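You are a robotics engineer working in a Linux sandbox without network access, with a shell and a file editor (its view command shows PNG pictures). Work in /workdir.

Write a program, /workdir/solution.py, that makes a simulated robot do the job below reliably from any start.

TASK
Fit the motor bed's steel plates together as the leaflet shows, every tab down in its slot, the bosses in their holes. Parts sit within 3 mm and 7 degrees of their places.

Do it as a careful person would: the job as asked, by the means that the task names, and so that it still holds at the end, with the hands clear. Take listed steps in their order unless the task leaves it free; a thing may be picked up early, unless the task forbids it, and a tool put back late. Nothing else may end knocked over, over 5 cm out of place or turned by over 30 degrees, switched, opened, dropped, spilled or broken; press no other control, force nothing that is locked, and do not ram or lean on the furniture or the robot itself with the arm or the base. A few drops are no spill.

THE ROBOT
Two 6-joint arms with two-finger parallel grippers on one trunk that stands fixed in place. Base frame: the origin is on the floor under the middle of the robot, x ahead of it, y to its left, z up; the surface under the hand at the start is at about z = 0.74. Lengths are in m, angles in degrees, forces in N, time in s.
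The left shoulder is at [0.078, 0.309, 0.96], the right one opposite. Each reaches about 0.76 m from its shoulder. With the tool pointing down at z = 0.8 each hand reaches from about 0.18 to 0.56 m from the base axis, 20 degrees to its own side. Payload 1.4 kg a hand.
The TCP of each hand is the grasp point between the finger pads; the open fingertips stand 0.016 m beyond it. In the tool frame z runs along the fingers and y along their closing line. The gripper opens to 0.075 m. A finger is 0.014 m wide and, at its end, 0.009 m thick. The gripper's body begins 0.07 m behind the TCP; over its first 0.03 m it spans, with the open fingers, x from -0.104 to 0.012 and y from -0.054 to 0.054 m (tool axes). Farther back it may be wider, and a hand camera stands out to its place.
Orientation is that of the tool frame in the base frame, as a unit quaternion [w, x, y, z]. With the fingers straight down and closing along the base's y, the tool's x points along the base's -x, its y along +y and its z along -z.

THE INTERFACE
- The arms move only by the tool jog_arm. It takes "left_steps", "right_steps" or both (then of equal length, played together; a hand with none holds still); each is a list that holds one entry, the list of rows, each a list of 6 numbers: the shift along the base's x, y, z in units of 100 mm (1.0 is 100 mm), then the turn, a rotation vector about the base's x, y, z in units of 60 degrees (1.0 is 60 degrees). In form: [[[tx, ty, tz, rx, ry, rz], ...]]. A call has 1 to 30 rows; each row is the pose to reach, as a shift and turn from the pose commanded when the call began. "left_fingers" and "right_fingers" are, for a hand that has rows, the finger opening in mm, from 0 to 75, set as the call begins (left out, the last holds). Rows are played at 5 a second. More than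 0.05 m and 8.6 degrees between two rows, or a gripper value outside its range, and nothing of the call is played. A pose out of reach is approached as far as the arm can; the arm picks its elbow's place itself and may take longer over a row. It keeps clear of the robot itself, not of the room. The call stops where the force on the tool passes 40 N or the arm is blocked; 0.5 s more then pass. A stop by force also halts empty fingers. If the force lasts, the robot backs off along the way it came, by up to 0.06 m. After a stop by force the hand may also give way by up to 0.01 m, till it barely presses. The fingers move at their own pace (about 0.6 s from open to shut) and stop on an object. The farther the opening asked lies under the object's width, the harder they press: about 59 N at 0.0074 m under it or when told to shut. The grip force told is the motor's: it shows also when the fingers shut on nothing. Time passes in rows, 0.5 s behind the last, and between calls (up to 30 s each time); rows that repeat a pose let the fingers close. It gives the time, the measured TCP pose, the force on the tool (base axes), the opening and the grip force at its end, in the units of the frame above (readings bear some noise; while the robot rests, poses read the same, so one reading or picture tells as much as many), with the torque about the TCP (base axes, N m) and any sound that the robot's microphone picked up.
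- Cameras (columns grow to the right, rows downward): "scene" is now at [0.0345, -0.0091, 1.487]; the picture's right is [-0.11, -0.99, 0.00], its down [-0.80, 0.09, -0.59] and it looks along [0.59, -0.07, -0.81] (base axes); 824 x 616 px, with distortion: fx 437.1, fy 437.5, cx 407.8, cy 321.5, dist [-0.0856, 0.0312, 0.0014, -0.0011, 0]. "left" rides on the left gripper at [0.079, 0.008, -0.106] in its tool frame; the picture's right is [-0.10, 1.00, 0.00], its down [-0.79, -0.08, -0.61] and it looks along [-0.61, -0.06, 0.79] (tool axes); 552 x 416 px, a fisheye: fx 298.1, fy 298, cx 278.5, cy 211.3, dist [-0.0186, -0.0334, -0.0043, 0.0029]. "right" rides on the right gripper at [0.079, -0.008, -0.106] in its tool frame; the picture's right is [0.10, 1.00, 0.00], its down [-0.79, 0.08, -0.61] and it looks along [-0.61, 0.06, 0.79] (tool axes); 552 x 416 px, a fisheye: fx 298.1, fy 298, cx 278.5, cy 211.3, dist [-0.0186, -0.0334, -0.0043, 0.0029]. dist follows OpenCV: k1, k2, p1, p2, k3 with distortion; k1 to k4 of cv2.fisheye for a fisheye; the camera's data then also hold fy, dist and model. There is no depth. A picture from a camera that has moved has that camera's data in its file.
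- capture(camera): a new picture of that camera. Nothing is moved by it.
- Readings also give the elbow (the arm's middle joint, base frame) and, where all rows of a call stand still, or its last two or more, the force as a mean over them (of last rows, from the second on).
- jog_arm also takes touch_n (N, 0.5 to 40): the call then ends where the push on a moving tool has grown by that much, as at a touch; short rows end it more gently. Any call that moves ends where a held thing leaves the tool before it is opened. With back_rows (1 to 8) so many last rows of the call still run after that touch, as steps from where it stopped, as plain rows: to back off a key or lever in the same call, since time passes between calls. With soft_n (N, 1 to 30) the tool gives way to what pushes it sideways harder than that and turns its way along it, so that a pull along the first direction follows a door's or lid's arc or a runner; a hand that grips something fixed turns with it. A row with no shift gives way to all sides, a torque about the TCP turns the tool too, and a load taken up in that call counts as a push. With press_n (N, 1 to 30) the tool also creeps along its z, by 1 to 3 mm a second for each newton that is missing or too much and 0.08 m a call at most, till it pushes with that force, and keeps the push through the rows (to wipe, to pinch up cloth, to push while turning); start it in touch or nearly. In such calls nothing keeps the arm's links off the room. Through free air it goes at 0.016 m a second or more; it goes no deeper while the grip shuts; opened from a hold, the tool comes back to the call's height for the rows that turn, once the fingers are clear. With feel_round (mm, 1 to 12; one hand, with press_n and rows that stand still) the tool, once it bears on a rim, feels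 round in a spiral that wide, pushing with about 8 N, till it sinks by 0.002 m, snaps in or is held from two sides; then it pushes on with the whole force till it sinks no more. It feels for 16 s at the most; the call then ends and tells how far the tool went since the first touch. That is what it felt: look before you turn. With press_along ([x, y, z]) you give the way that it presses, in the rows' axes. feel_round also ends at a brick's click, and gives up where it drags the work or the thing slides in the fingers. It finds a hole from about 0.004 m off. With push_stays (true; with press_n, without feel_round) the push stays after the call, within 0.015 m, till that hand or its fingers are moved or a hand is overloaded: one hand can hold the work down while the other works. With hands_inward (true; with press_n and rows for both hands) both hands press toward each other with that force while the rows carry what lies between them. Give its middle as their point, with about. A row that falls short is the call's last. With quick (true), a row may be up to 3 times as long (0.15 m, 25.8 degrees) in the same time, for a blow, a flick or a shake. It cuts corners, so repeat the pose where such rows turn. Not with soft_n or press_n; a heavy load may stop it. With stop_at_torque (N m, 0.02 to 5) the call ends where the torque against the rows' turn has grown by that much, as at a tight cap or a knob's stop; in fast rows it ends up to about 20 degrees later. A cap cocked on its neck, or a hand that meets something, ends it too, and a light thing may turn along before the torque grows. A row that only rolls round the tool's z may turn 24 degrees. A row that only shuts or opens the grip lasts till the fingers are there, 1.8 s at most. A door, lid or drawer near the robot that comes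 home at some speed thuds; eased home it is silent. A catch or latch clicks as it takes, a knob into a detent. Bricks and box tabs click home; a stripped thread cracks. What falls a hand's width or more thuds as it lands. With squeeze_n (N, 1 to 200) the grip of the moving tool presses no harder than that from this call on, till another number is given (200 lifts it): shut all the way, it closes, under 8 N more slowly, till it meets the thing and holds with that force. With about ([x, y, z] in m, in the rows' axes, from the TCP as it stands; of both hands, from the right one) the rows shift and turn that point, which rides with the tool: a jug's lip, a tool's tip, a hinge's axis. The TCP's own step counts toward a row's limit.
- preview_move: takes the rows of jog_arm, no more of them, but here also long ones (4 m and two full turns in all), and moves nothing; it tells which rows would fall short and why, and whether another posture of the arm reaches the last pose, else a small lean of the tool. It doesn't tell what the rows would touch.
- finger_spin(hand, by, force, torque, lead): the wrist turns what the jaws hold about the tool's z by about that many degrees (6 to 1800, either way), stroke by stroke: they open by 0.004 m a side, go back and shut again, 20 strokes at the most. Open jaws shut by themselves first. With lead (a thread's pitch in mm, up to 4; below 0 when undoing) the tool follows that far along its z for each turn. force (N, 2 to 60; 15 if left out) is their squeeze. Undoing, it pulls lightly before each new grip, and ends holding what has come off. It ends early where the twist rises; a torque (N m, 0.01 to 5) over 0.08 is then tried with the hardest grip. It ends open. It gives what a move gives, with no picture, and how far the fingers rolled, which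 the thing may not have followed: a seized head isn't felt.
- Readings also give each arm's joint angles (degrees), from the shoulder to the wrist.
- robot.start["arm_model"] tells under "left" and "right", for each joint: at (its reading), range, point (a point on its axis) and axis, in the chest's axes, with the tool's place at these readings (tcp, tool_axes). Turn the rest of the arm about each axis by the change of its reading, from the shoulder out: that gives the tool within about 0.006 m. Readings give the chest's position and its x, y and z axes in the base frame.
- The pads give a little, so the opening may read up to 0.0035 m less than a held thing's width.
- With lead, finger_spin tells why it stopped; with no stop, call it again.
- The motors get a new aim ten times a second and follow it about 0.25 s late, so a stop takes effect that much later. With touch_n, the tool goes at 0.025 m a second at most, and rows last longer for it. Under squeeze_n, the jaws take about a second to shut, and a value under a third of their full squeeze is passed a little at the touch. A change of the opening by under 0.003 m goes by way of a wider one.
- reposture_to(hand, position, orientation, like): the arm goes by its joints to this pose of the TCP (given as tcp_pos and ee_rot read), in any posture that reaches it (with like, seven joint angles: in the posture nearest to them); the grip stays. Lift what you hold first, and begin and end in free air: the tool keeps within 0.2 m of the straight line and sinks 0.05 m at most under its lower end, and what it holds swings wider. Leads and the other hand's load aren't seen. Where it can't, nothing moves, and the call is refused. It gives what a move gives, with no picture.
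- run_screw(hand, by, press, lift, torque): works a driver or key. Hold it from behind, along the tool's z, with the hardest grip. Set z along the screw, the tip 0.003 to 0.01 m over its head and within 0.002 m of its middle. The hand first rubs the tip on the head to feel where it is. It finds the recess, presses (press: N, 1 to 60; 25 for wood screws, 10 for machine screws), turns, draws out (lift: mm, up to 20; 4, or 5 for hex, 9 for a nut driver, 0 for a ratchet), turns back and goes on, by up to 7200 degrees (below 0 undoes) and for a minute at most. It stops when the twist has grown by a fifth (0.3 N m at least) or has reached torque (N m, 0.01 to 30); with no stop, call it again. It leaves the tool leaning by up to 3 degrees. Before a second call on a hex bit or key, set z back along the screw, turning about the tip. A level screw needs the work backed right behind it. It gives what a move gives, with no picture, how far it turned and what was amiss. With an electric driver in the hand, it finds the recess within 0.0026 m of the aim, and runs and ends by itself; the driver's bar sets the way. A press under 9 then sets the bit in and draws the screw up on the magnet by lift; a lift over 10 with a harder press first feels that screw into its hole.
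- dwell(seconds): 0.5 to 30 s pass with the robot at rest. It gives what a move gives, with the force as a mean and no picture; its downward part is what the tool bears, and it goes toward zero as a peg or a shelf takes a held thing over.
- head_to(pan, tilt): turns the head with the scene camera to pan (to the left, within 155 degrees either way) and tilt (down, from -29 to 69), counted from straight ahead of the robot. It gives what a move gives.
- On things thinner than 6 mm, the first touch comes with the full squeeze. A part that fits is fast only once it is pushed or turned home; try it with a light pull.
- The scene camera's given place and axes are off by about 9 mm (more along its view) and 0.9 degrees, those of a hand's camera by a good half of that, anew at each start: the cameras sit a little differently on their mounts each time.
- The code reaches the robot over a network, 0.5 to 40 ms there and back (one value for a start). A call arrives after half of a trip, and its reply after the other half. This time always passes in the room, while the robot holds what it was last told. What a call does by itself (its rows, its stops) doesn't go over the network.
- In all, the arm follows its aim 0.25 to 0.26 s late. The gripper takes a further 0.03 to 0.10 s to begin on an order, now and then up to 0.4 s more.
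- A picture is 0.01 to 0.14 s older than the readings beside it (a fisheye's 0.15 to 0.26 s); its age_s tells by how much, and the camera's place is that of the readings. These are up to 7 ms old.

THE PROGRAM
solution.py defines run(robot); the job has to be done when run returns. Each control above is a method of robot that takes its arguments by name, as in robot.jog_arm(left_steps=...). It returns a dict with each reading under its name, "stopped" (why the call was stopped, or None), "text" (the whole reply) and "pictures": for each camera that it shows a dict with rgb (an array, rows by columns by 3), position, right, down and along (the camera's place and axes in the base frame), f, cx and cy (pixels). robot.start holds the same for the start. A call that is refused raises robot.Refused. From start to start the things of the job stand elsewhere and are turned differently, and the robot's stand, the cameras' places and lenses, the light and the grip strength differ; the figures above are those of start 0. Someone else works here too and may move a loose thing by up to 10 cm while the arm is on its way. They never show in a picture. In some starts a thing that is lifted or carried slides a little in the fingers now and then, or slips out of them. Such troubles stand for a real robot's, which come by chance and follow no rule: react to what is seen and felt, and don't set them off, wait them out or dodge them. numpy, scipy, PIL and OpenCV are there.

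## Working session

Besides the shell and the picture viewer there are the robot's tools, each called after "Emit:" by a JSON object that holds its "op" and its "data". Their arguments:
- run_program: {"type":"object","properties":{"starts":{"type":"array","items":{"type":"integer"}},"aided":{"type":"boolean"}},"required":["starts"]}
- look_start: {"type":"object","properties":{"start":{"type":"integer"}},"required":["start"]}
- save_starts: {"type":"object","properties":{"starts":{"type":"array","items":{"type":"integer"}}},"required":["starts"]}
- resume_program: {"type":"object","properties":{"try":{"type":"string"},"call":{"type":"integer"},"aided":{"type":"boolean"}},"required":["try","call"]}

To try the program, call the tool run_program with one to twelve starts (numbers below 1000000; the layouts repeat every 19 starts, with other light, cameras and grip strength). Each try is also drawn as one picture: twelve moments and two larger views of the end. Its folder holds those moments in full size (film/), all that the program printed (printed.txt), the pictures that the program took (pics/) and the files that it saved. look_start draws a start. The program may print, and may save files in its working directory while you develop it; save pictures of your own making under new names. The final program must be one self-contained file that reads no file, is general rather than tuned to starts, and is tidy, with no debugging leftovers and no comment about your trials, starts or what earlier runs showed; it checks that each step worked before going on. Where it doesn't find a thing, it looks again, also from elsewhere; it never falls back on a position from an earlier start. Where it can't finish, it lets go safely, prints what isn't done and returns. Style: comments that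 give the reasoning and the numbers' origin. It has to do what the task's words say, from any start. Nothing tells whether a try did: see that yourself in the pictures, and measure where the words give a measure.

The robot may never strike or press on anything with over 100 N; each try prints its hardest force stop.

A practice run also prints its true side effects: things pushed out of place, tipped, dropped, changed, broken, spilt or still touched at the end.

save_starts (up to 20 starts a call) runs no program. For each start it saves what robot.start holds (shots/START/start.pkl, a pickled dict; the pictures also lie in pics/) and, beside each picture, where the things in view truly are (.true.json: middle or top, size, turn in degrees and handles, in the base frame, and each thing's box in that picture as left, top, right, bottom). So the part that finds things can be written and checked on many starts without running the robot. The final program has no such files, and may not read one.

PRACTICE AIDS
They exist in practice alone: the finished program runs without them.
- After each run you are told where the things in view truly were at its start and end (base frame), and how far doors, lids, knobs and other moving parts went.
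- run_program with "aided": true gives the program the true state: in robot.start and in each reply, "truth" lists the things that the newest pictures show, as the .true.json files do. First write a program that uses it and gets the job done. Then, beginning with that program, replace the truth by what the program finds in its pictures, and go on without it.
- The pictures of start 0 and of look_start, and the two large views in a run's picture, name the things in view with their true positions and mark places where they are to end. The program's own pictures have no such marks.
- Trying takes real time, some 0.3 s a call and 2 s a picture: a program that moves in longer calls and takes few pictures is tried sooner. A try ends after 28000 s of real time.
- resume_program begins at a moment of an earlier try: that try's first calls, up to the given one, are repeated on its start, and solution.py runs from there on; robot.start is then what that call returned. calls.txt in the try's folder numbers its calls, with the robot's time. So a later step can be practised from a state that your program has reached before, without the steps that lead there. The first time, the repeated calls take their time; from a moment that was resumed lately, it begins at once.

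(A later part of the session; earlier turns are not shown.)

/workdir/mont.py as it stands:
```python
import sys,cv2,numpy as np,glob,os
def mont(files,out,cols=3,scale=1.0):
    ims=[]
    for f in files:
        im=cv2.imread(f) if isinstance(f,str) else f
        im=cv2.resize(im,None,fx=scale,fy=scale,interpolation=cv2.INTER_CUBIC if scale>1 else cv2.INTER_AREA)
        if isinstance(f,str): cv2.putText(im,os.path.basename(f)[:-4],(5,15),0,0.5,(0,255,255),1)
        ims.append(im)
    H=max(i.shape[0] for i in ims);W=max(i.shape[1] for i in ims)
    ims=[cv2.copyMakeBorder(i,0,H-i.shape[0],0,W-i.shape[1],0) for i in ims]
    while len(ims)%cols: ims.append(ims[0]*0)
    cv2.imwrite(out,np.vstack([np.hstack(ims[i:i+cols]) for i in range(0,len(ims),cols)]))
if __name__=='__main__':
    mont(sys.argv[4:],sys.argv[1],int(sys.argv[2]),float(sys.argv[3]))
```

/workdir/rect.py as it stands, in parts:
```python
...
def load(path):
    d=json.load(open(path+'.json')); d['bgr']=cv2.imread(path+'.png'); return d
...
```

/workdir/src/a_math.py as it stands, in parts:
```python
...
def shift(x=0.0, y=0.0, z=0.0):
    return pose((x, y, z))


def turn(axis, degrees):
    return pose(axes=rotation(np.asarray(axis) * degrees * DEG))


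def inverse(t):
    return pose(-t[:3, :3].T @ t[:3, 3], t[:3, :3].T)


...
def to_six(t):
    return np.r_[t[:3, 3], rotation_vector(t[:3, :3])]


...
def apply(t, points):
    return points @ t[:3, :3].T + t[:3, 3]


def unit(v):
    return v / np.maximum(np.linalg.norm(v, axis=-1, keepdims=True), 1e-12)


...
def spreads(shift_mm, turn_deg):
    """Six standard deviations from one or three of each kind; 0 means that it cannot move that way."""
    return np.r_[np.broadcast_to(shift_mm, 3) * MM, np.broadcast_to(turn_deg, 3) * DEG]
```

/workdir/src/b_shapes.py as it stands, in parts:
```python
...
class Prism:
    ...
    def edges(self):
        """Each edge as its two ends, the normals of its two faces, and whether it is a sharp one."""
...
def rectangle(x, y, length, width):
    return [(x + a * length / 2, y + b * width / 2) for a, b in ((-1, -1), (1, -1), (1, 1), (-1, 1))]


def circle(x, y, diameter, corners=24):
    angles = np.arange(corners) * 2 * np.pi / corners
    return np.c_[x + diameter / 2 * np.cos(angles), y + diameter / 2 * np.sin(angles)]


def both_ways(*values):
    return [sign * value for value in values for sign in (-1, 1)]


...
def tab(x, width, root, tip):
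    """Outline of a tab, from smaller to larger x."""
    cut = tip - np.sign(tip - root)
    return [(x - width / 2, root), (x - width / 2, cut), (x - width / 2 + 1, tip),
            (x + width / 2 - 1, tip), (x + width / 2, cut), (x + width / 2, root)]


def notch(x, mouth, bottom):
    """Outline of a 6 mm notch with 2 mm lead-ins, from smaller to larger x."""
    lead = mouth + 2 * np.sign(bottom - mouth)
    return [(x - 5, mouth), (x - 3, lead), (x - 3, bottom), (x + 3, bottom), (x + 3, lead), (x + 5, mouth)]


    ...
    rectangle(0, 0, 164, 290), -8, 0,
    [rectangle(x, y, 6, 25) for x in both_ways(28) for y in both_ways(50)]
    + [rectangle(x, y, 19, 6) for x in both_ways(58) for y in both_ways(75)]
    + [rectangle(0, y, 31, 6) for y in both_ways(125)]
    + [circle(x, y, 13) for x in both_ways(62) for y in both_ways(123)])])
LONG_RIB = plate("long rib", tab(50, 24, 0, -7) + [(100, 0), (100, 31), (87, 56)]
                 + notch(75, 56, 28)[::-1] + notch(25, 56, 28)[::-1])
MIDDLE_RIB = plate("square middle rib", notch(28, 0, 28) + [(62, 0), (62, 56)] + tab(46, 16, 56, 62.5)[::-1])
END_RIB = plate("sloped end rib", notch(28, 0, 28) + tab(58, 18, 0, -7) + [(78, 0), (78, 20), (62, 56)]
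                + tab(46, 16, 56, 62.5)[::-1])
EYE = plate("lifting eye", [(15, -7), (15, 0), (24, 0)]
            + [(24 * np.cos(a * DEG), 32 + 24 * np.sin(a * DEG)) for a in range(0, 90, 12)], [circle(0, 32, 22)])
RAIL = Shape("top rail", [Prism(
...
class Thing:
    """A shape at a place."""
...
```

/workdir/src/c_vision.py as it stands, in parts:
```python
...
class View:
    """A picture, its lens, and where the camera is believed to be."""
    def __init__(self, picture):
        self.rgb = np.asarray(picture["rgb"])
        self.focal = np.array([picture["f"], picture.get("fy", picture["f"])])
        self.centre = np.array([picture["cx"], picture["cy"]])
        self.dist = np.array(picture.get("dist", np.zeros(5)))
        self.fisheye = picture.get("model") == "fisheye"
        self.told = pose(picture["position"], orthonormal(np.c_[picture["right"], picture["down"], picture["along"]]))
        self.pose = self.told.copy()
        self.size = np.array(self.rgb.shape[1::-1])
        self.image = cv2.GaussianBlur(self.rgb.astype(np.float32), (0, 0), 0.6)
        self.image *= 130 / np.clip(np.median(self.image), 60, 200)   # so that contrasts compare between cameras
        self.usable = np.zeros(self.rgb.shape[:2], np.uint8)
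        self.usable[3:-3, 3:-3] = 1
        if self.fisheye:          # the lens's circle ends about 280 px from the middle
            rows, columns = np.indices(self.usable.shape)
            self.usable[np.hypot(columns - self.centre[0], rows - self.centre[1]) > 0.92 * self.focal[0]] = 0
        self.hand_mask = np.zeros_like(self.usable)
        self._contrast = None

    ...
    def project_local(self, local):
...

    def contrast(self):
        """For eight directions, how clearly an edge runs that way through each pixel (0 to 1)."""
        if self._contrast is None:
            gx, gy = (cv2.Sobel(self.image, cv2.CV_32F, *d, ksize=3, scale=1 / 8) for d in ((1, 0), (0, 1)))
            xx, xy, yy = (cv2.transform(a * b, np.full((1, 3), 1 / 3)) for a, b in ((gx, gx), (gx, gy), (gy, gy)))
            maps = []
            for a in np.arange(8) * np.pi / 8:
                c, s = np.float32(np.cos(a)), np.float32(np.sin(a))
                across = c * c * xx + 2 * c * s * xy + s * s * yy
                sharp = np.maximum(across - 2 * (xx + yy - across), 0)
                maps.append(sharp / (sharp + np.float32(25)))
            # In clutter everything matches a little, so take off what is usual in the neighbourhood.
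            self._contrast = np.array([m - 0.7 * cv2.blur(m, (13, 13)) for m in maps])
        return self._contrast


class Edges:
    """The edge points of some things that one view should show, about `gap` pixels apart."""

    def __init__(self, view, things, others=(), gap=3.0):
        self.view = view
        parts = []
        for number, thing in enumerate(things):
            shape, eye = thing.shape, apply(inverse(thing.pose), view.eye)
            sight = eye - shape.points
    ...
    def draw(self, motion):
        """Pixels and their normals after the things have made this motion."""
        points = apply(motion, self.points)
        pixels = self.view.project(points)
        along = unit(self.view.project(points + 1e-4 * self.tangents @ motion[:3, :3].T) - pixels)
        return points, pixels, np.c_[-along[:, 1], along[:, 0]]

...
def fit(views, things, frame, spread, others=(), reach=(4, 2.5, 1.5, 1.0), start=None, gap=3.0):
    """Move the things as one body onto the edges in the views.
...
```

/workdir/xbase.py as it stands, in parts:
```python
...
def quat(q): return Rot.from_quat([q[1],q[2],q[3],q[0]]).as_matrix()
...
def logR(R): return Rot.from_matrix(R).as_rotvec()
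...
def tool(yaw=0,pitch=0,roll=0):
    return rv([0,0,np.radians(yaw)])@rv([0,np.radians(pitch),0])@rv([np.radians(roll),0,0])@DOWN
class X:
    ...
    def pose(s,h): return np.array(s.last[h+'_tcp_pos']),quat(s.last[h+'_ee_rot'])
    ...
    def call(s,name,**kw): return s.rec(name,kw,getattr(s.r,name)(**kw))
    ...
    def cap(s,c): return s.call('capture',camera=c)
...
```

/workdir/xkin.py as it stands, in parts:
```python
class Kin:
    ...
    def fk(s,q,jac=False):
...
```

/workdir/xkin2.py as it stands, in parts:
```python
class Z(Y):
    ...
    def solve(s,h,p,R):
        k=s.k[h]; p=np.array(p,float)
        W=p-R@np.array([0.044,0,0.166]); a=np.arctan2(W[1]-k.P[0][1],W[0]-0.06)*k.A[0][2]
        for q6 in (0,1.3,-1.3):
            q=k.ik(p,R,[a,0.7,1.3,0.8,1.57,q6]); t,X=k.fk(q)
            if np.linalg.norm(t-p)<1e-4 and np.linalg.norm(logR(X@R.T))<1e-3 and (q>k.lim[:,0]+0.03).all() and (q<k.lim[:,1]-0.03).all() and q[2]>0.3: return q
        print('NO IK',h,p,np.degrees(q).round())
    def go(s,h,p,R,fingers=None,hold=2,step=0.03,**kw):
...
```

View /workdir/v/a.png

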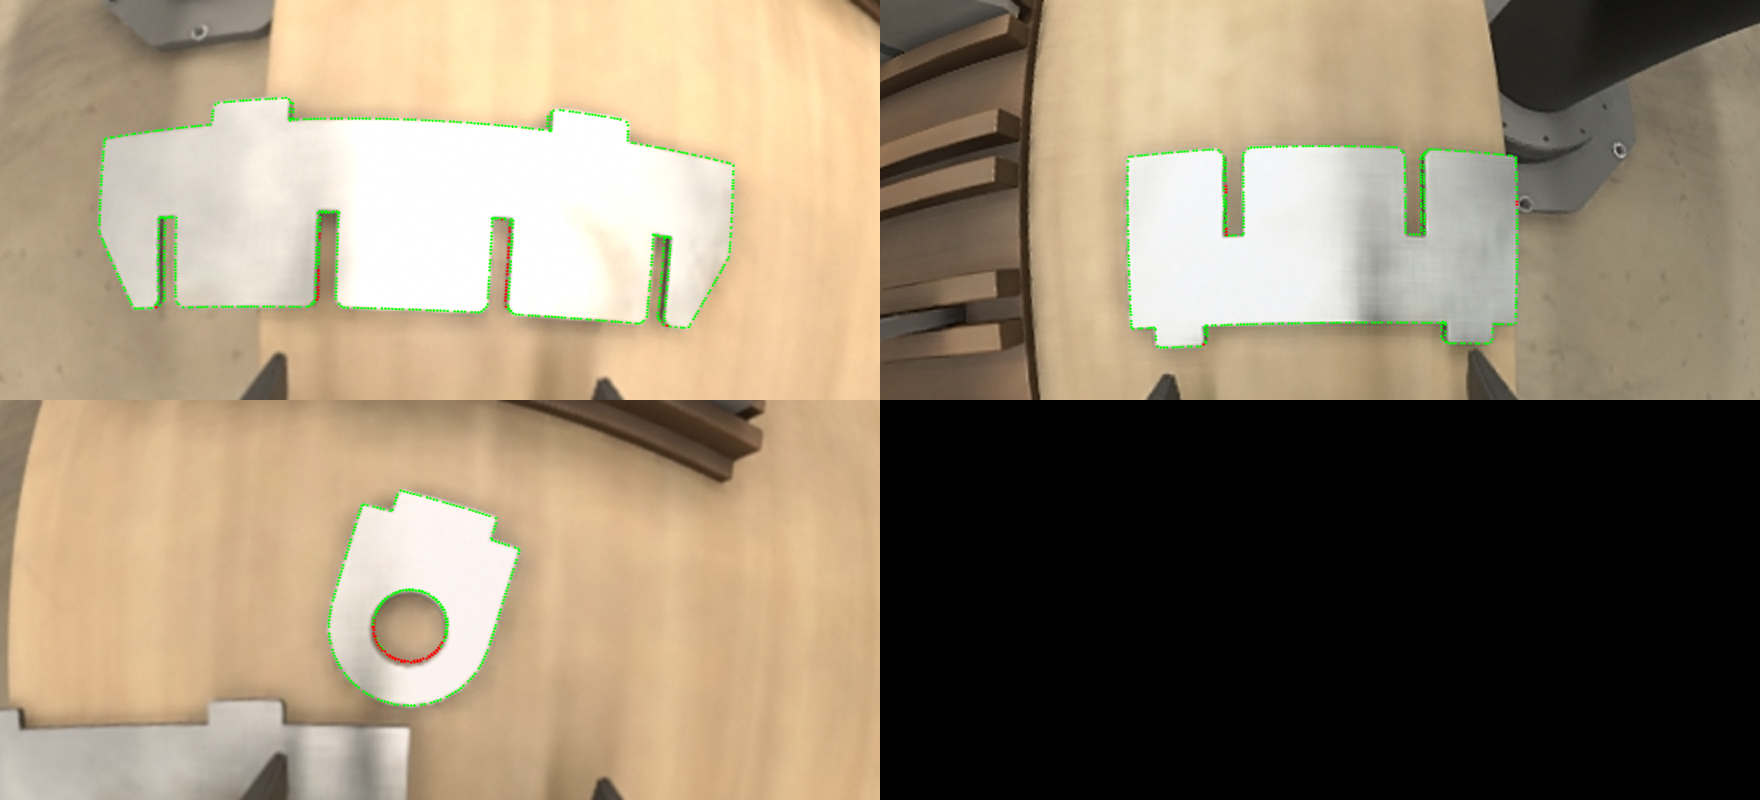

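```bash
cd /workdir; python3 - <<'EOF'
import re
s=open('src/b_shapes.py').read()
s=s.replace('rectangle(x, y, 6, 25)','rectangle(x, y, 5.8, 24.8)').replace('rectangle(x, y, 19, 6)','rectangle(x, y, 18.8, 5.8)').replace('rectangle(0, y, 31, 6)','rectangle(0, y, 30.8, 5.8)').replace('both_ways(123)','both_ways(122)')
s=s.replace('tab(50, 24, 0, -7)','tab(50, 24, 0, -7.4)').replace('tab(58, 18, 0, -7)','tab(58, 18, 0, -7.4)').replace('[(15, -7), (15, 0), (24, 0)]','[(15, -7.4), (15, 0), (24, 0)]').replace('circle(0, 32, 22)','circle(0, 33, 22.6)')
s=s.replace('notch(75, 56, 28)[::-1] + notch(25, 56, 28)','notch(75, 56, 27.7)[::-1] + notch(25, 56, 27.7)').replace('notch(28, 0, 28)','notch(28, 0, 28.3)')
open('src/b_shapes.py','w').write(s)
EOF
cat > e4.py <<'EOF'
def run(robot):
    x=Z(robot); rng=np.random.default_rng(1); out=[]
    T={}
    def seen(r):
        for t in r.get('truth',[]): T.setdefault(t['name'],[]).append(t) if not any(np.allclose(t['centre'],u['centre'],atol=0.01) for u in T.get(t['name'],[])) else None
    try:
        x.go('left',[0.25,0.5,0.98],tool(0)); x.go('right',[0.25,-0.5,0.98],tool(0))
        x.call('head_to',pan=0,tilt=58); seen(x.cap('scene'))
        c=np.array(T['sole plate'][0]['centre'])
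        def shot(h,tag):
            r=x.last; out.append((tag,h,r,x.cap(h)['pictures'][h],x.qc[h]))
        for h,sg in(('right',1),('left',-1)):
            n=0
            while n<22:
                yaw=sg*rng.uniform(-40,130); R=tool(yaw,rng.uniform(-45,15),rng.uniform(-15,15))
                look=R@np.array([-0.35,0,0.93]); d=rng.uniform(0.2,0.28)
                p=c+np.r_[rng.uniform(-0.04,0.04),rng.uniform(-0.07,0.07),0]-look*d-R@np.array([0.079,0,-0.106])
                if p[2]<0.86 or x.solve(h,p,R) is None: continue
                x.go(h,p,R); shot(h,'free'); n+=1
            for f in (75,55,35,15,0):
                x.go(h,[0.3,-sg*0.3,0.9],tool(0,-10),fingers=f,hold=4); shot(h,'f%d'%f)
            if h=='left': break
            x.go(h,[0.25,-sg*0.5,0.98],tool(0))
        x.go('left',[0.25,0.5,0.98],tool(0))
        h='right'; t=min(T['long rib'],key=lambda t:-t['centre'][1]); p=t['centre']; R=tool(t['yaw'],-15)
        x.go(h,[p[0],p[1],0.88],R,fingers=40); x.go(h,[p[0],p[1],0.79],R,step=0.02);shot(h,'pick');x.go(h,[p[0],p[1],0.79],R,fingers=0,hold=5);shot(h,'shut')
        x.go(h,[p[0],p[1],0.92],R,step=0.02);shot(h,'up')
        R=tool(90,-15); b=c+[-0.028,0,0.11]
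        x.go(h,b+[0,0,0.04],R)
        for i in range(24):
            off=np.r_[rng.uniform(-0.001,0.001,2),0]*(i>=4)
            x.go(h,b+off+[0,0,0.02],R,hold=0,step=0.02)
            x.go(h,b+off,R,hold=2,step=[0.02,0.007,0.002][i%3]); out.append(('rep%d'%(i%3),h,x.last,None,x.qc[h]))
            if i<6: shot(h,'load')
        for i in range(12):
            x.go(h,b-[0,0,0.001*(i+1)],R,hold=1); out.append(('down',h,x.last,None,x.qc[h]))
        for d in ([0.02,0,0],[-0.02,0,0],[0,0.02,0],[0,-0.02,0],[0,0,0.02],[0,0,-0.015]):
            x.go(h,b+d,R,hold=0); x.go(h,b,R,hold=2,step=0.007); shot(h,'load')
        for a in (8,-8):
            x.go(h,b,tool(90+a,-15+a,a),hold=0); x.go(h,b,R,hold=2); shot(h,'load')
    finally:
        pickle.dump((out,T,robot.start['arm_model']),open('out.pkl','wb'))
EOF
sed -i "s/        print('NO IK',h,p,np.degrees(q).round())/        pass/" xkin2.py
cat xbase.py xkin.py xkin2.py e4.py > solution.py
```

```text
(no output)
```

Emit:
{"op": "run_program", "data": {"starts": [0,3,4,9], "aided": true}}

```text
start 0: the program crashed; ended at 6 s after 4 calls; force stops 0; side effects: none; picture: runs/008_start0/film.png
truly, at the start (base frame, m): square middle rib middle [0.537, 0.297, 0.779], turned -3.0 degrees; long rib middle [0.445, -0.342, 0.78], turned -11.0 degrees; sloped end rib middle [0.54, 0.349, 0.783], turned -3.0 degrees; lifting eye middle [0.407, -0.278, 0.78], turned -11.0 degrees; top rail middle [0.443, 0.068, 0.751], turned -2.0 degrees; square middle rib middle [0.534, 0.245, 0.779], turned -3.0 degrees; long rib middle [0.434, -0.396, 0.78], turned -11.0 degrees; sloped end rib middle [0.531, 0.193, 0.783], turned -3.0 degrees; lifting eye middle [0.505, -0.298, 0.78], turned -11.0 degrees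; top rail middle [0.696, 0.051, 0.743], turned 83.0 degrees; round boss middle [0.386, -0.111, 0.758], turned 179.0 degrees; round boss middle [0.48, -0.016, 0.759], turned 86.0 degrees; round boss middle [0.546, -0.082, 0.751], turned 134.0 degrees; round boss middle [0.552, -0.205, 0.751], turned 1.0 degrees; long plate stand middle [0.445, -0.342, 0.753], turned -101.0 degrees; sole plate middle [0.425, -0.035, 0.744], turned -90.0 degrees
truly, at the end (base frame, m): square middle rib middle [0.537, 0.297, 0.779], turned -3.0 degrees; long rib middle [0.445, -0.342, 0.78], turned -11.0 degrees; sloped end rib middle [0.54, 0.349, 0.783], turned -3.0 degrees; lifting eye middle [0.407, -0.278, 0.78], turned -11.0 degrees; top rail middle [0.443, 0.068, 0.751], turned -2.0 degrees; square middle rib middle [0.534, 0.245, 0.779], turned -3.0 degrees; long rib middle [0.434, -0.396, 0.78], turned -11.0 degrees; sloped end rib middle [0.531, 0.193, 0.783], turned -3.0 degrees; lifting eye middle [0.505, -0.298, 0.78], turned -11.0 degrees; top rail middle [0.696, 0.051, 0.743], turned 83.0 degrees; round boss middle [0.386, -0.111, 0.758], turned 179.0 degrees; round boss middle [0.48, -0.016, 0.759], turned 86.0 degrees; round boss middle [0.546, -0.082, 0.751], turned 134.0 degrees; round boss middle [0.552, -0.205, 0.751], turned 1.0 degrees; long plate stand middle [0.445, -0.342, 0.753], turned -101.0 degrees; short plate stand middle [0.536, 0.271, 0.753], turned -93.0 degrees
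Traceback (most recent call last):
  File "solution.py", line 108, in run
    c=np.array(T['sole plate'][0]['centre'])
               ~^^^^^^^^^^^^^^
KeyError: 'sole plate'

start 3: the program crashed; ended at 9 s after 4 calls; force stops 0; side effects: none; picture: runs/008_start3/film.png
truly, at the start (base frame, m): square middle rib middle [0.332, 0.324, 0.779], turned -3.0 degrees; long rib middle [0.342, -0.291, 0.78], turned 3.0 degrees; sloped end rib middle [0.335, 0.376, 0.783], turned -3.0 degrees; lifting eye middle [0.289, -0.239, 0.78], turned 3.0 degrees; top rail middle [0.321, 0.115, 0.751], turned -32.0 degrees; square middle rib middle [0.329, 0.272, 0.779], turned -3.0 degrees; long rib middle [0.345, -0.346, 0.78], turned 3.0 degrees; sloped end rib middle [0.326, 0.221, 0.783], turned -3.0 degrees; lifting eye middle [0.389, -0.233, 0.78], turned 3.0 degrees; top rail middle [0.531, 0.185, 0.753], turned -4.0 degrees; round boss middle [0.567, -0.179, 0.751], turned -140.0 degrees; round boss middle [0.464, -0.023, 0.751], turned -17.0 degrees; round boss middle [0.456, -0.115, 0.75], turned 105.0 degrees; round boss middle [0.22, -0.074, 0.751], turned 124.0 degrees; long plate stand middle [0.342, -0.291, 0.753], turned -87.0 degrees; sole plate middle [0.325, 0.015, 0.744], turned -90.0 degrees
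truly, at the end (base frame, m): square middle rib middle [0.332, 0.324, 0.779], turned -3.0 degrees; long rib middle [0.342, -0.291, 0.78], turned 3.0 degrees; sloped end rib middle [0.335, 0.376, 0.783], turned -3.0 degrees; lifting eye middle [0.289, -0.239, 0.78], turned 3.0 degrees; top rail middle [0.321, 0.115, 0.751], turned -32.0 degrees; square middle rib middle [0.329, 0.272, 0.779], turned -3.0 degrees; long rib middle [0.345, -0.346, 0.78], turned 3.0 degrees; sloped end rib middle [0.326, 0.221, 0.783], turned -3.0 degrees; lifting eye middle [0.389, -0.233, 0.78], turned 3.0 degrees; top rail middle [0.531, 0.185, 0.753], turned -4.0 degrees; round boss middle [0.567, -0.179, 0.751], turned -140.0 degrees; round boss middle [0.464, -0.023, 0.751], turned -17.0 degrees; round boss middle [0.456, -0.115, 0.75], turned 105.0 degrees; round boss middle [0.22, -0.074, 0.751], turned 124.0 degrees; short plate stand middle [0.33, 0.298, 0.753], turned -93.0 degrees; long plate stand middle [0.342, -0.291, 0.753], turned -87.0 degrees
Traceback (most recent call last):
  File "solution.py", line 108, in run
    c=np.array(T['sole plate'][0]['centre'])
               ~^^^^^^^^^^^^^^
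KeyError: 'sole plate'

start 4: the program crashed; ended at 7 s after 4 calls; force stops 0; side effects: none; picture: runs/008_start4/film.png
truly, at the start (base frame, m): square middle rib middle [0.424, 0.36, 0.779], turned 12.0 degrees; long rib middle [0.435, -0.242, 0.78], turned -5.0 degrees; sloped end rib middle [0.414, 0.411, 0.783], turned 12.0 degrees; lifting eye middle [0.39, -0.183, 0.78], turned -5.0 degrees; top rail middle [0.443, 0.0, 0.751], turned -10.0 degrees; square middle rib middle [0.435, 0.309, 0.779], turned 12.0 degrees; long rib middle [0.431, -0.297, 0.78], turned -5.0 degrees; sloped end rib middle [0.445, 0.258, 0.783], turned 12.0 degrees; lifting eye middle [0.49, -0.191, 0.78], turned -5.0 degrees; top rail middle [0.539, 0.102, 0.751], turned -1.0 degrees; round boss middle [0.459, -0.082, 0.759], turned -58.0 degrees; round boss middle [0.566, -0.004, 0.751], turned -179.0 degrees; round boss middle [0.601, -0.287, 0.751], turned 106.0 degrees; round boss middle [0.548, -0.097, 0.751], turned -153.0 degrees; sole plate middle [0.425, 0.015, 0.744], turned -90.0 degrees; long plate stand middle [0.435, -0.242, 0.753], turned -95.0 degrees
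truly, at the end (base frame, m): square middle rib middle [0.424, 0.36, 0.779], turned 12.0 degrees; long rib middle [0.435, -0.242, 0.78], turned -5.0 degrees; sloped end rib middle [0.414, 0.411, 0.783], turned 12.0 degrees; lifting eye middle [0.39, -0.183, 0.78], turned -5.0 degrees; top rail middle [0.443, 0.0, 0.751], turned -10.0 degrees; square middle rib middle [0.435, 0.309, 0.779], turned 12.0 degrees; long rib middle [0.431, -0.297, 0.78], turned -5.0 degrees; sloped end rib middle [0.445, 0.258, 0.783], turned 12.0 degrees; lifting eye middle [0.49, -0.191, 0.78], turned -5.0 degrees; top rail middle [0.539, 0.102, 0.751], turned -1.0 degrees; round boss middle [0.459, -0.082, 0.759], turned -58.0 degrees; round boss middle [0.566, -0.004, 0.751], turned -179.0 degrees; round boss middle [0.601, -0.287, 0.751], turned 106.0 degrees; round boss middle [0.548, -0.097, 0.751], turned -153.0 degrees; short plate stand middle [0.43, 0.335, 0.753], turned -78.0 degrees; long plate stand middle [0.435, -0.242, 0.753], turned -95.0 degrees
Traceback (most recent call last):
  File "solution.py", line 108, in run
    c=np.array(T['sole plate'][0]['centre'])
               ~^^^^^^^^^^^^^^
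KeyError: 'sole plate'

start 9: the program crashed; ended at 9 s after 4 calls; force stops 0; side effects: none; picture: runs/008_start9/film.png
truly, at the start (base frame, m): square middle rib middle [0.478, 0.351, 0.779], turned 24.0 degrees; long rib middle [0.452, -0.251, 0.78], turned -3.0 degrees; sloped end rib middle [0.457, 0.398, 0.783], turned 24.0 degrees; lifting eye middle [0.405, -0.193, 0.78], turned -3.0 degrees; top rail middle [0.577, -0.074, 0.755], turned -9.0 degrees; square middle rib middle [0.499, 0.303, 0.779], turned 24.0 degrees; long rib middle [0.45, -0.306, 0.78], turned -3.0 degrees; sloped end rib middle [0.52, 0.255, 0.783], turned 24.0 degrees; lifting eye middle [0.505, -0.198, 0.78], turned -3.0 degrees; top rail middle [0.705, 0.127, 0.743], turned 92.0 degrees; round boss middle [0.398, 0.053, 0.759], turned -114.0 degrees; round boss middle [0.382, 0.127, 0.759], turned 39.0 degrees; round boss middle [0.32, -0.006, 0.75], turned 91.0 degrees; round boss middle [0.314, -0.129, 0.75], turned -92.0 degrees; sole plate middle [0.425, 0.015, 0.744], turned -90.0 degrees; long plate stand middle [0.452, -0.251, 0.753], turned -93.0 degrees
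truly, at the end (base frame, m): square middle rib middle [0.478, 0.351, 0.779], turned 24.0 degrees; long rib middle [0.452, -0.251, 0.78], turned -3.0 degrees; sloped end rib middle [0.457, 0.398, 0.783], turned 24.0 degrees; lifting eye middle [0.405, -0.193, 0.78], turned -3.0 degrees; top rail middle [0.577, -0.074, 0.755], turned -9.0 degrees; square middle rib middle [0.499, 0.303, 0.779], turned 24.0 degrees; long rib middle [0.45, -0.306, 0.78], turned -3.0 degrees; sloped end rib middle [0.52, 0.255, 0.783], turned 24.0 degrees; lifting eye middle [0.505, -0.198, 0.78], turned -3.0 degrees; top rail middle [0.705, 0.127, 0.743], turned 92.0 degrees; round boss middle [0.398, 0.053, 0.759], turned -114.0 degrees; round boss middle [0.382, 0.127, 0.759], turned 39.0 degrees; round boss middle [0.32, -0.006, 0.75], turned 91.0 degrees; round boss middle [0.314, -0.129, 0.75], turned -92.0 degrees; short plate stand middle [0.488, 0.327, 0.753], turned -66.0 degrees; long plate stand middle [0.452, -0.251, 0.753], turned -93.0 degrees
Traceback (most recent call last):
  File "solution.py", line 108, in run
    c=np.array(T['sole plate'][0]['centre'])
               ~^^^^^^^^^^^^^^
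KeyError: 'sole plate'
```

```bash
cd /workdir; sed -i "s/^    try:$/    seen(robot.start)\n    try:/" e4.py; cat xbase.py xkin.py xkin2.py e4.py > solution.py
```

```text
(no output)
```

Emit:
{"op": "run_program", "data": {"starts": [0,3,9], "aided": true}}

```text
start 0: the program ran to its end; ended at 280 s after 212 calls; force stops 0; side effects: bed long is still touched; picture: runs/009_start0/film.png
truly, at the start (base frame, m): square middle rib middle [0.537, 0.297, 0.779], turned -3.0 degrees; long rib middle [0.445, -0.342, 0.78], turned -11.0 degrees; sloped end rib middle [0.54, 0.349, 0.783], turned -3.0 degrees; lifting eye middle [0.407, -0.278, 0.78], turned -11.0 degrees; top rail middle [0.443, 0.068, 0.751], turned -2.0 degrees; square middle rib middle [0.534, 0.245, 0.779], turned -3.0 degrees; long rib middle [0.434, -0.396, 0.78], turned -11.0 degrees; sloped end rib middle [0.531, 0.193, 0.783], turned -3.0 degrees; lifting eye middle [0.505, -0.298, 0.78], turned -11.0 degrees; top rail middle [0.696, 0.051, 0.743], turned 83.0 degrees; round boss middle [0.386, -0.111, 0.758], turned 179.0 degrees; round boss middle [0.48, -0.016, 0.759], turned 86.0 degrees; round boss middle [0.546, -0.082, 0.751], turned 134.0 degrees; round boss middle [0.552, -0.205, 0.751], turned 1.0 degrees; long plate stand middle [0.445, -0.342, 0.753], turned -101.0 degrees; sole plate middle [0.425, -0.035, 0.744], turned -90.0 degrees
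truly, at the end (base frame, m): square middle rib middle [0.537, 0.297, 0.779], turned -3.0 degrees; long rib middle [0.385, -0.045, 0.826], turned 88.0 degrees; sloped end rib middle [0.54, 0.349, 0.783], turned -3.0 degrees; lifting eye middle [0.407, -0.278, 0.78], turned -11.0 degrees; top rail middle [0.443, 0.068, 0.751], turned -2.0 degrees; square middle rib middle [0.534, 0.245, 0.779], turned -3.0 degrees; long rib middle [0.434, -0.396, 0.78], turned -11.0 degrees; sloped end rib middle [0.531, 0.193, 0.783], turned -3.0 degrees; lifting eye middle [0.505, -0.298, 0.78], turned -11.0 degrees; top rail middle [0.696, 0.051, 0.743], turned 83.0 degrees; round boss middle [0.386, -0.111, 0.758], turned 179.0 degrees; round boss middle [0.48, -0.016, 0.759], turned 86.0 degrees; round boss middle [0.546, -0.082, 0.751], turned 134.0 degrees; round boss middle [0.552, -0.205, 0.751], turned 1.0 degrees; sole plate middle [0.425, -0.035, 0.744], turned -90.0 degrees; rail rest middle [0.595, 0.055, 0.747], turned -90.0 degrees

start 3: the program ran to its end; ended at 275 s after 212 calls; force stops 0; side effects: bed long is still touched; picture: runs/009_start3/film.png
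truly, at the start (base frame, m): square middle rib middle [0.332, 0.324, 0.779], turned -3.0 degrees; long rib middle [0.342, -0.291, 0.78], turned 3.0 degrees; sloped end rib middle [0.335, 0.376, 0.783], turned -3.0 degrees; lifting eye middle [0.289, -0.239, 0.78], turned 3.0 degrees; top rail middle [0.321, 0.115, 0.751], turned -32.0 degrees; square middle rib middle [0.329, 0.272, 0.779], turned -3.0 degrees; long rib middle [0.345, -0.346, 0.78], turned 3.0 degrees; sloped end rib middle [0.326, 0.221, 0.783], turned -3.0 degrees; lifting eye middle [0.389, -0.233, 0.78], turned 3.0 degrees; top rail middle [0.531, 0.185, 0.753], turned -4.0 degrees; round boss middle [0.567, -0.179, 0.751], turned -140.0 degrees; round boss middle [0.464, -0.023, 0.751], turned -17.0 degrees; round boss middle [0.456, -0.115, 0.75], turned 105.0 degrees; round boss middle [0.22, -0.074, 0.751], turned 124.0 degrees; long plate stand middle [0.342, -0.291, 0.753], turned -87.0 degrees; sole plate middle [0.325, 0.015, 0.744], turned -90.0 degrees
truly, at the end (base frame, m): square middle rib middle [0.332, 0.324, 0.779], turned -3.0 degrees; long rib middle [0.288, 0.003, 0.828], turned 88.0 degrees; sloped end rib middle [0.335, 0.376, 0.783], turned -3.0 degrees; lifting eye middle [0.289, -0.239, 0.78], turned 3.0 degrees; top rail middle [0.321, 0.115, 0.751], turned -32.0 degrees; square middle rib middle [0.329, 0.272, 0.779], turned -3.0 degrees; long rib middle [0.345, -0.346, 0.78], turned 3.0 degrees; sloped end rib middle [0.326, 0.221, 0.783], turned -3.0 degrees; lifting eye middle [0.389, -0.233, 0.78], turned 3.0 degrees; top rail middle [0.531, 0.185, 0.753], turned -4.0 degrees; round boss middle [0.567, -0.179, 0.751], turned -140.0 degrees; round boss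 middle [0.464, -0.023, 0.751], turned -17.0 degrees; round boss middle [0.456, -0.115, 0.75], turned 105.0 degrees; round boss middle [0.22, -0.074, 0.751], turned 124.0 degrees; sole plate middle [0.325, 0.015, 0.744], turned -90.0 degrees; rail rest middle [0.495, 0.105, 0.747], turned -90.0 degrees

start 9: the program ran to its end; ended at 273 s after 212 calls; force stops 0; side effects: bed long is still touched; picture: runs/009_start9/film.png
truly, at the start (base frame, m): square middle rib middle [0.478, 0.351, 0.779], turned 24.0 degrees; long rib middle [0.452, -0.251, 0.78], turned -3.0 degrees; sloped end rib middle [0.457, 0.398, 0.783], turned 24.0 degrees; lifting eye middle [0.405, -0.193, 0.78], turned -3.0 degrees; top rail middle [0.577, -0.074, 0.755], turned -9.0 degrees; square middle rib middle [0.499, 0.303, 0.779], turned 24.0 degrees; long rib middle [0.45, -0.306, 0.78], turned -3.0 degrees; sloped end rib middle [0.52, 0.255, 0.783], turned 24.0 degrees; lifting eye middle [0.505, -0.198, 0.78], turned -3.0 degrees; top rail middle [0.705, 0.127, 0.743], turned 92.0 degrees; round boss middle [0.398, 0.053, 0.759], turned -114.0 degrees; round boss middle [0.382, 0.127, 0.759], turned 39.0 degrees; round boss middle [0.32, -0.006, 0.75], turned 91.0 degrees; round boss middle [0.314, -0.129, 0.75], turned -92.0 degrees; sole plate middle [0.425, 0.015, 0.744], turned -90.0 degrees; long plate stand middle [0.452, -0.251, 0.753], turned -93.0 degrees
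truly, at the end (base frame, m): square middle rib middle [0.478, 0.351, 0.779], turned 24.0 degrees; long rib middle [0.392, 0.0, 0.823], turned 89.0 degrees; sloped end rib middle [0.457, 0.398, 0.783], turned 24.0 degrees; lifting eye middle [0.405, -0.193, 0.78], turned -3.0 degrees; top rail middle [0.577, -0.074, 0.755], turned -9.0 degrees; square middle rib middle [0.499, 0.303, 0.779], turned 24.0 degrees; long rib middle [0.449, -0.306, 0.78], turned -3.0 degrees; sloped end rib middle [0.52, 0.255, 0.783], turned 24.0 degrees; lifting eye middle [0.505, -0.199, 0.78], turned -3.0 degrees; top rail middle [0.705, 0.127, 0.743], turned 92.0 degrees; round boss middle [0.398, 0.053, 0.759], turned -114.0 degrees; round boss middle [0.382, 0.127, 0.759], turned 39.0 degrees; round boss middle [0.32, -0.006, 0.75], turned 91.0 degrees; round boss middle [0.314, -0.129, 0.75], turned -92.0 degrees; sole plate middle [0.425, 0.015, 0.744], turned -90.0 degrees; rail rest middle [0.595, 0.105, 0.747], turned -90.0 degrees
```

```bash
cd /workdir; python3 - <<'EOF'
s=open('src/c_vision.py').read()
a=s.index('    def contrast(self):'); b=s.index('class Edges:')
s=s[:a]+'''    def contrast(self, slack):
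        """For eight directions, how clearly an edge runs that way within `slack` px of each pixel (0 to 1)."""
        if not self._contrast:
            gx, gy = (cv2.Sobel(self.image, cv2.CV_32F, *d, ksize=3, scale=1 / 8) for d in ((1, 0), (0, 1)))
            xx, xy, yy = (cv2.transform(a * b, np.full((1, 3), 1 / 3)) for a, b in ((gx, gx), (gx, gy), (gy, gy)))
            self._contrast["raw"] = []
            for a in np.arange(8) * np.pi / 8:
                c, s = np.float32(np.cos(a)), np.float32(np.sin(a))
                across = c * c * xx + 2 * c * s * xy + s * s * yy
                sharp = np.maximum(across - 2 * (xx + yy - across), 0)
                self._contrast["raw"].append(sharp / (sharp + np.float32(36)))
        if slack not in self._contrast:
            # In clutter everything matches a little, so take off what is usual in the neighbourhood.
            shown = (self.usable > 0) & (self.hand_mask == 0)
            self._contrast[slack] = np.array(
                [np.where(shown, cv2.GaussianBlur(m, (0, 0), slack) - 0.7 * cv2.blur(m, (int(8 * slack) + 5,) * 2), 0)
                 for m in self._contrast["raw"]], np.float32) * (1 + slack / 2)
        return self._contrast[slack]


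'''+s[b:]
s=s.replace('self._contrast = None','self._contrast = {}')
s+='''
def grid(step, *half_widths):
    """All offsets on a grid, with one column for each half width."""
    axes = [np.arange(-round(h / step), round(h / step) + 1) * step for h in half_widths]
    return np.stack(np.meshgrid(*axes, indexing="ij"), -1).reshape(-1, len(axes))


def scan(edges, motions, offsets, slack, keep=3, apart=8 * MM, most=160):
    """Try every motion with every offset; the best few as (score, motion), no two nearer than `apart`."""
    view = edges.view
    if len(edges) == 0:
        return []
    maps, some = view.contrast(slack), slice(None, None, 1 + len(edges) // most)
    local_offsets = (offsets @ view.pose[:3, :3]).astype(np.float32)
    hits = []
    for motion in motions:
        points, _, normals = (column[some] for column in edges.draw(motion))
        direction = np.rint(np.arctan2(normals[:, 1], normals[:, 0]) / (np.pi / 8)).astype(int) % 8
        local = ((points - view.eye) @ view.pose[:3, :3]).astype(np.float32)
        at = np.clip(np.rint(view.project_local(local + local_offsets[:, None])).astype(int), 0, view.size - 1)
        score = maps[direction, at[..., 1], at[..., 0]].mean(1)
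        for _ in range(keep):
            best = score.argmax()
            hits.append((float(score[best]), pose(offsets[best]) @ motion))
            score[np.linalg.norm(offsets - offsets[best], axis=1) < apart] = -1
    probe, kept = edges.points[:: 1 + len(edges) // 12], []
    for score, motion in sorted(hits, key=lambda hit: -hit[0]):
        if all(np.linalg.norm(apply(motion, probe) - apply(other, probe), axis=1).max() > apart for _, other in kept):
            kept.append((score, motion))
            if len(kept) == keep:
                break
    return kept


def about(point, change):
    """The motion that applies `change` with `point` as its origin."""
    return pose(point) @ change @ pose(-np.asarray(point))

'''
open('src/c_vision.py','w').write(s)
EOF
cat > t3.py <<'EOF'
exec(open('dev.py').read())
from scipy.spatial.transform import Rotation as Rot
exec(open('xbase.py').read());exec(open('xkin.py').read())
res={}
for s in sys.argv[1:]:
    out,T,am=pickle.load(open(f'runs/009_start{s}/out.pkl','rb'))
    c=np.array(T['sole plate'][0]['centre']); sole=Thing(SOLE,shift(c[0],c[1],0.748))
    rows=[];t0=time.time()
    for tag,h,r,pic,qc in out:
        if pic is None or tag not in('free','load'): continue
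        v=View(pic); e=Edges(v,[sole])
        if len(e)<100: continue
        mid=e.points.mean(0); ax=unit(mid-v.eye)
        off=grid(0.002,0.036,0.036)@v.pose[:3,:2].T
        hits=scan(e,[about(mid,turn(EZ,a))@pose(ax*d) for a in(-6,-3,0,3,6) for d in(-0.01,0,0.01)],off,2.0)
        fs=[fit([v],[sole],v.pose,spreads(15,5),reach=(6,4,2.5,1.5,1,1),start=to_six(inverse(v.pose)@m@v.pose)) for sc,m in hits]
        f=max(fs,key=lambda f:f.evidence)
        rows.append((tag,h,r,v.told,inverse(f.motion)@v.pose,f.support,f.count,f.covariance,qc))
    print(s,time.time()-t0,np.array([r[5] for r in rows]))
    res[s]=(rows,am)
pickle.dump(res,open('v/calib.pkl','wb'))
EOF
python3 t3.py 0 3 9
cat > t4.py <<'EOF'
exec(open('xbase.py').read());exec(open('xkin.py').read())
np.set_printoptions(precision=2,suppress=True,linewidth=200)
for s in (0,3,9):
    out,T,am=pickle.load(open(f'runs/009_start{s}/out.pkl','rb'))
    k=Kin(am['right'],np.array([0,0,.96]))
    for tag in('rep0','rep1','rep2','down'):
        E=np.array([np.r_[(np.array(r['right_tcp_pos'])-k.fk(qc)[0])*1000,np.degrees(logR(quat(r['right_ee_rot'])@k.fk(qc)[1].T))] for t,h,r,p,qc in out if t==tag])
        print(s,tag,E.mean(0),E.std(0))
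        if tag=='down' and s==0: print(E)
EOF
python3 t4.py
```

```text
0 46.86991596221924 [0.63 0.74 0.69 0.68 0.75 0.8  0.75 0.8  0.68 0.82 0.81 0.68 0.69 0.76 0.79 0.8  0.78 0.7  0.71 0.74 0.75 0.68 0.72 0.71 0.85 0.84 0.84 0.79 0.8  0.82 0.78 0.8  0.75 0.75 0.8  0.8  0.74 0.73 0.81
 0.79 0.72 0.69 0.81 0.76 0.7  0.7  0.69 0.69 0.68 0.69 0.68 0.64 0.65 0.68 0.68 0.65 0.68 0.65]
3 45.800567865371704 [0.65 0.75 0.72 0.72 0.76 0.79 0.79 0.72 0.79 0.66 0.83 0.84 0.71 0.72 0.79 0.72 0.81 0.79 0.8  0.75 0.75 0.71 0.79 0.68 0.79 0.77 0.82 0.68 0.73 0.68 0.84 0.84 0.7  0.84 0.72 0.83 0.76 0.81 0.81
 0.79 0.82 0.79 0.83 0.8  0.71 0.72 0.72 0.72 0.71 0.71 0.7  0.72 0.7  0.71 0.73 0.69 0.72 0.7 ]
9 45.943302631378174 [0.67 0.77 0.74 0.71 0.75 0.78 0.83 0.84 0.85 0.72 0.8  0.82 0.83 0.82 0.69 0.71 0.71 0.78 0.67 0.77 0.7  0.75 0.84 0.76 0.81 0.79 0.79 0.81 0.75 0.78 0.79 0.76 0.77 0.73 0.81 0.76 0.72 0.82 0.76
 0.73 0.7  0.79 0.76 0.78 0.68 0.67 0.66 0.67 0.65 0.66 0.64 0.67 0.64 0.68 0.65 0.65 0.66 0.66]
0 rep0 [-2.45 -3.39 -5.   -1.04  0.9  -0.27] [0.51 0.53 1.2  0.1  0.09 0.13]
0 rep1 [-2.87 -3.41 -5.5  -1.08  0.92 -0.22] [0.56 0.35 1.14 0.1  0.13 0.09]
0 rep2 [-2.97 -3.55 -5.88 -1.11  1.03 -0.21] [0.48 0.29 0.74 0.06 0.09 0.11]
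0 down [-3.4  -2.98 -4.16 -1.    0.85 -0.08] [0.18 0.2  0.7  0.07 0.07 0.04]
[[-3.3  -3.1  -5.7  -1.11  0.93 -0.2 ]
 [-3.3  -3.2  -5.1  -1.02  1.   -0.11]
 [-3.3  -3.2  -4.2  -1.02  1.   -0.11]
 [-3.4  -3.   -4.5  -1.03  0.82 -0.05]
 [-3.6  -3.3  -4.4  -1.03  0.82 -0.05]
 [-3.7  -3.   -3.7  -1.03  0.82 -0.05]
 [-3.2  -2.7  -3.6  -1.03  0.82 -0.05]
 [-3.2  -3.1  -3.4  -0.87  0.82 -0.05]
 [-3.7  -2.9  -3.4  -0.87  0.82 -0.05]
 [-3.4  -2.8  -4.6  -1.03  0.82 -0.05]
 [-3.5  -2.8  -3.6  -1.03  0.82 -0.05]
 [-3.2  -2.7  -3.7  -0.95  0.74 -0.07]]
3 rep0 [-2.35 -3.4  -4.68 -1.16  0.49 -0.41] [0.33 0.5  0.85 0.08 0.07 0.1 ]
3 rep1 [-2.22 -3.77 -4.36 -1.2   0.53 -0.38] [0.49 0.52 0.83 0.11 0.1  0.1 ]
3 rep2 [-2.55 -3.86 -4.49 -1.28  0.59 -0.38] [0.37 0.48 1.02 0.08 0.07 0.06]
3 down [-2.47 -3.99 -3.63 -1.19  0.54 -0.39] [0.29 0.3  0.63 0.07 0.07 0.06]
9 rep0 [-2.26 -2.42 -5.8  -1.    0.82 -0.27] [0.49 0.41 1.34 0.12 0.11 0.07]
9 rep1 [-2.46 -2.46 -6.75 -1.05  0.88 -0.29] [0.45 0.39 1.7  0.15 0.14 0.07]
9 rep2 [-2.32 -2.27 -6.23 -1.04  0.86 -0.27] [0.26 0.29 1.01 0.1  0.09 0.07]
9 down [-2.57 -2.36 -5.2  -0.97  0.78 -0.22] [0.34 0.38 1.01 0.11 0.11 0.02]
```

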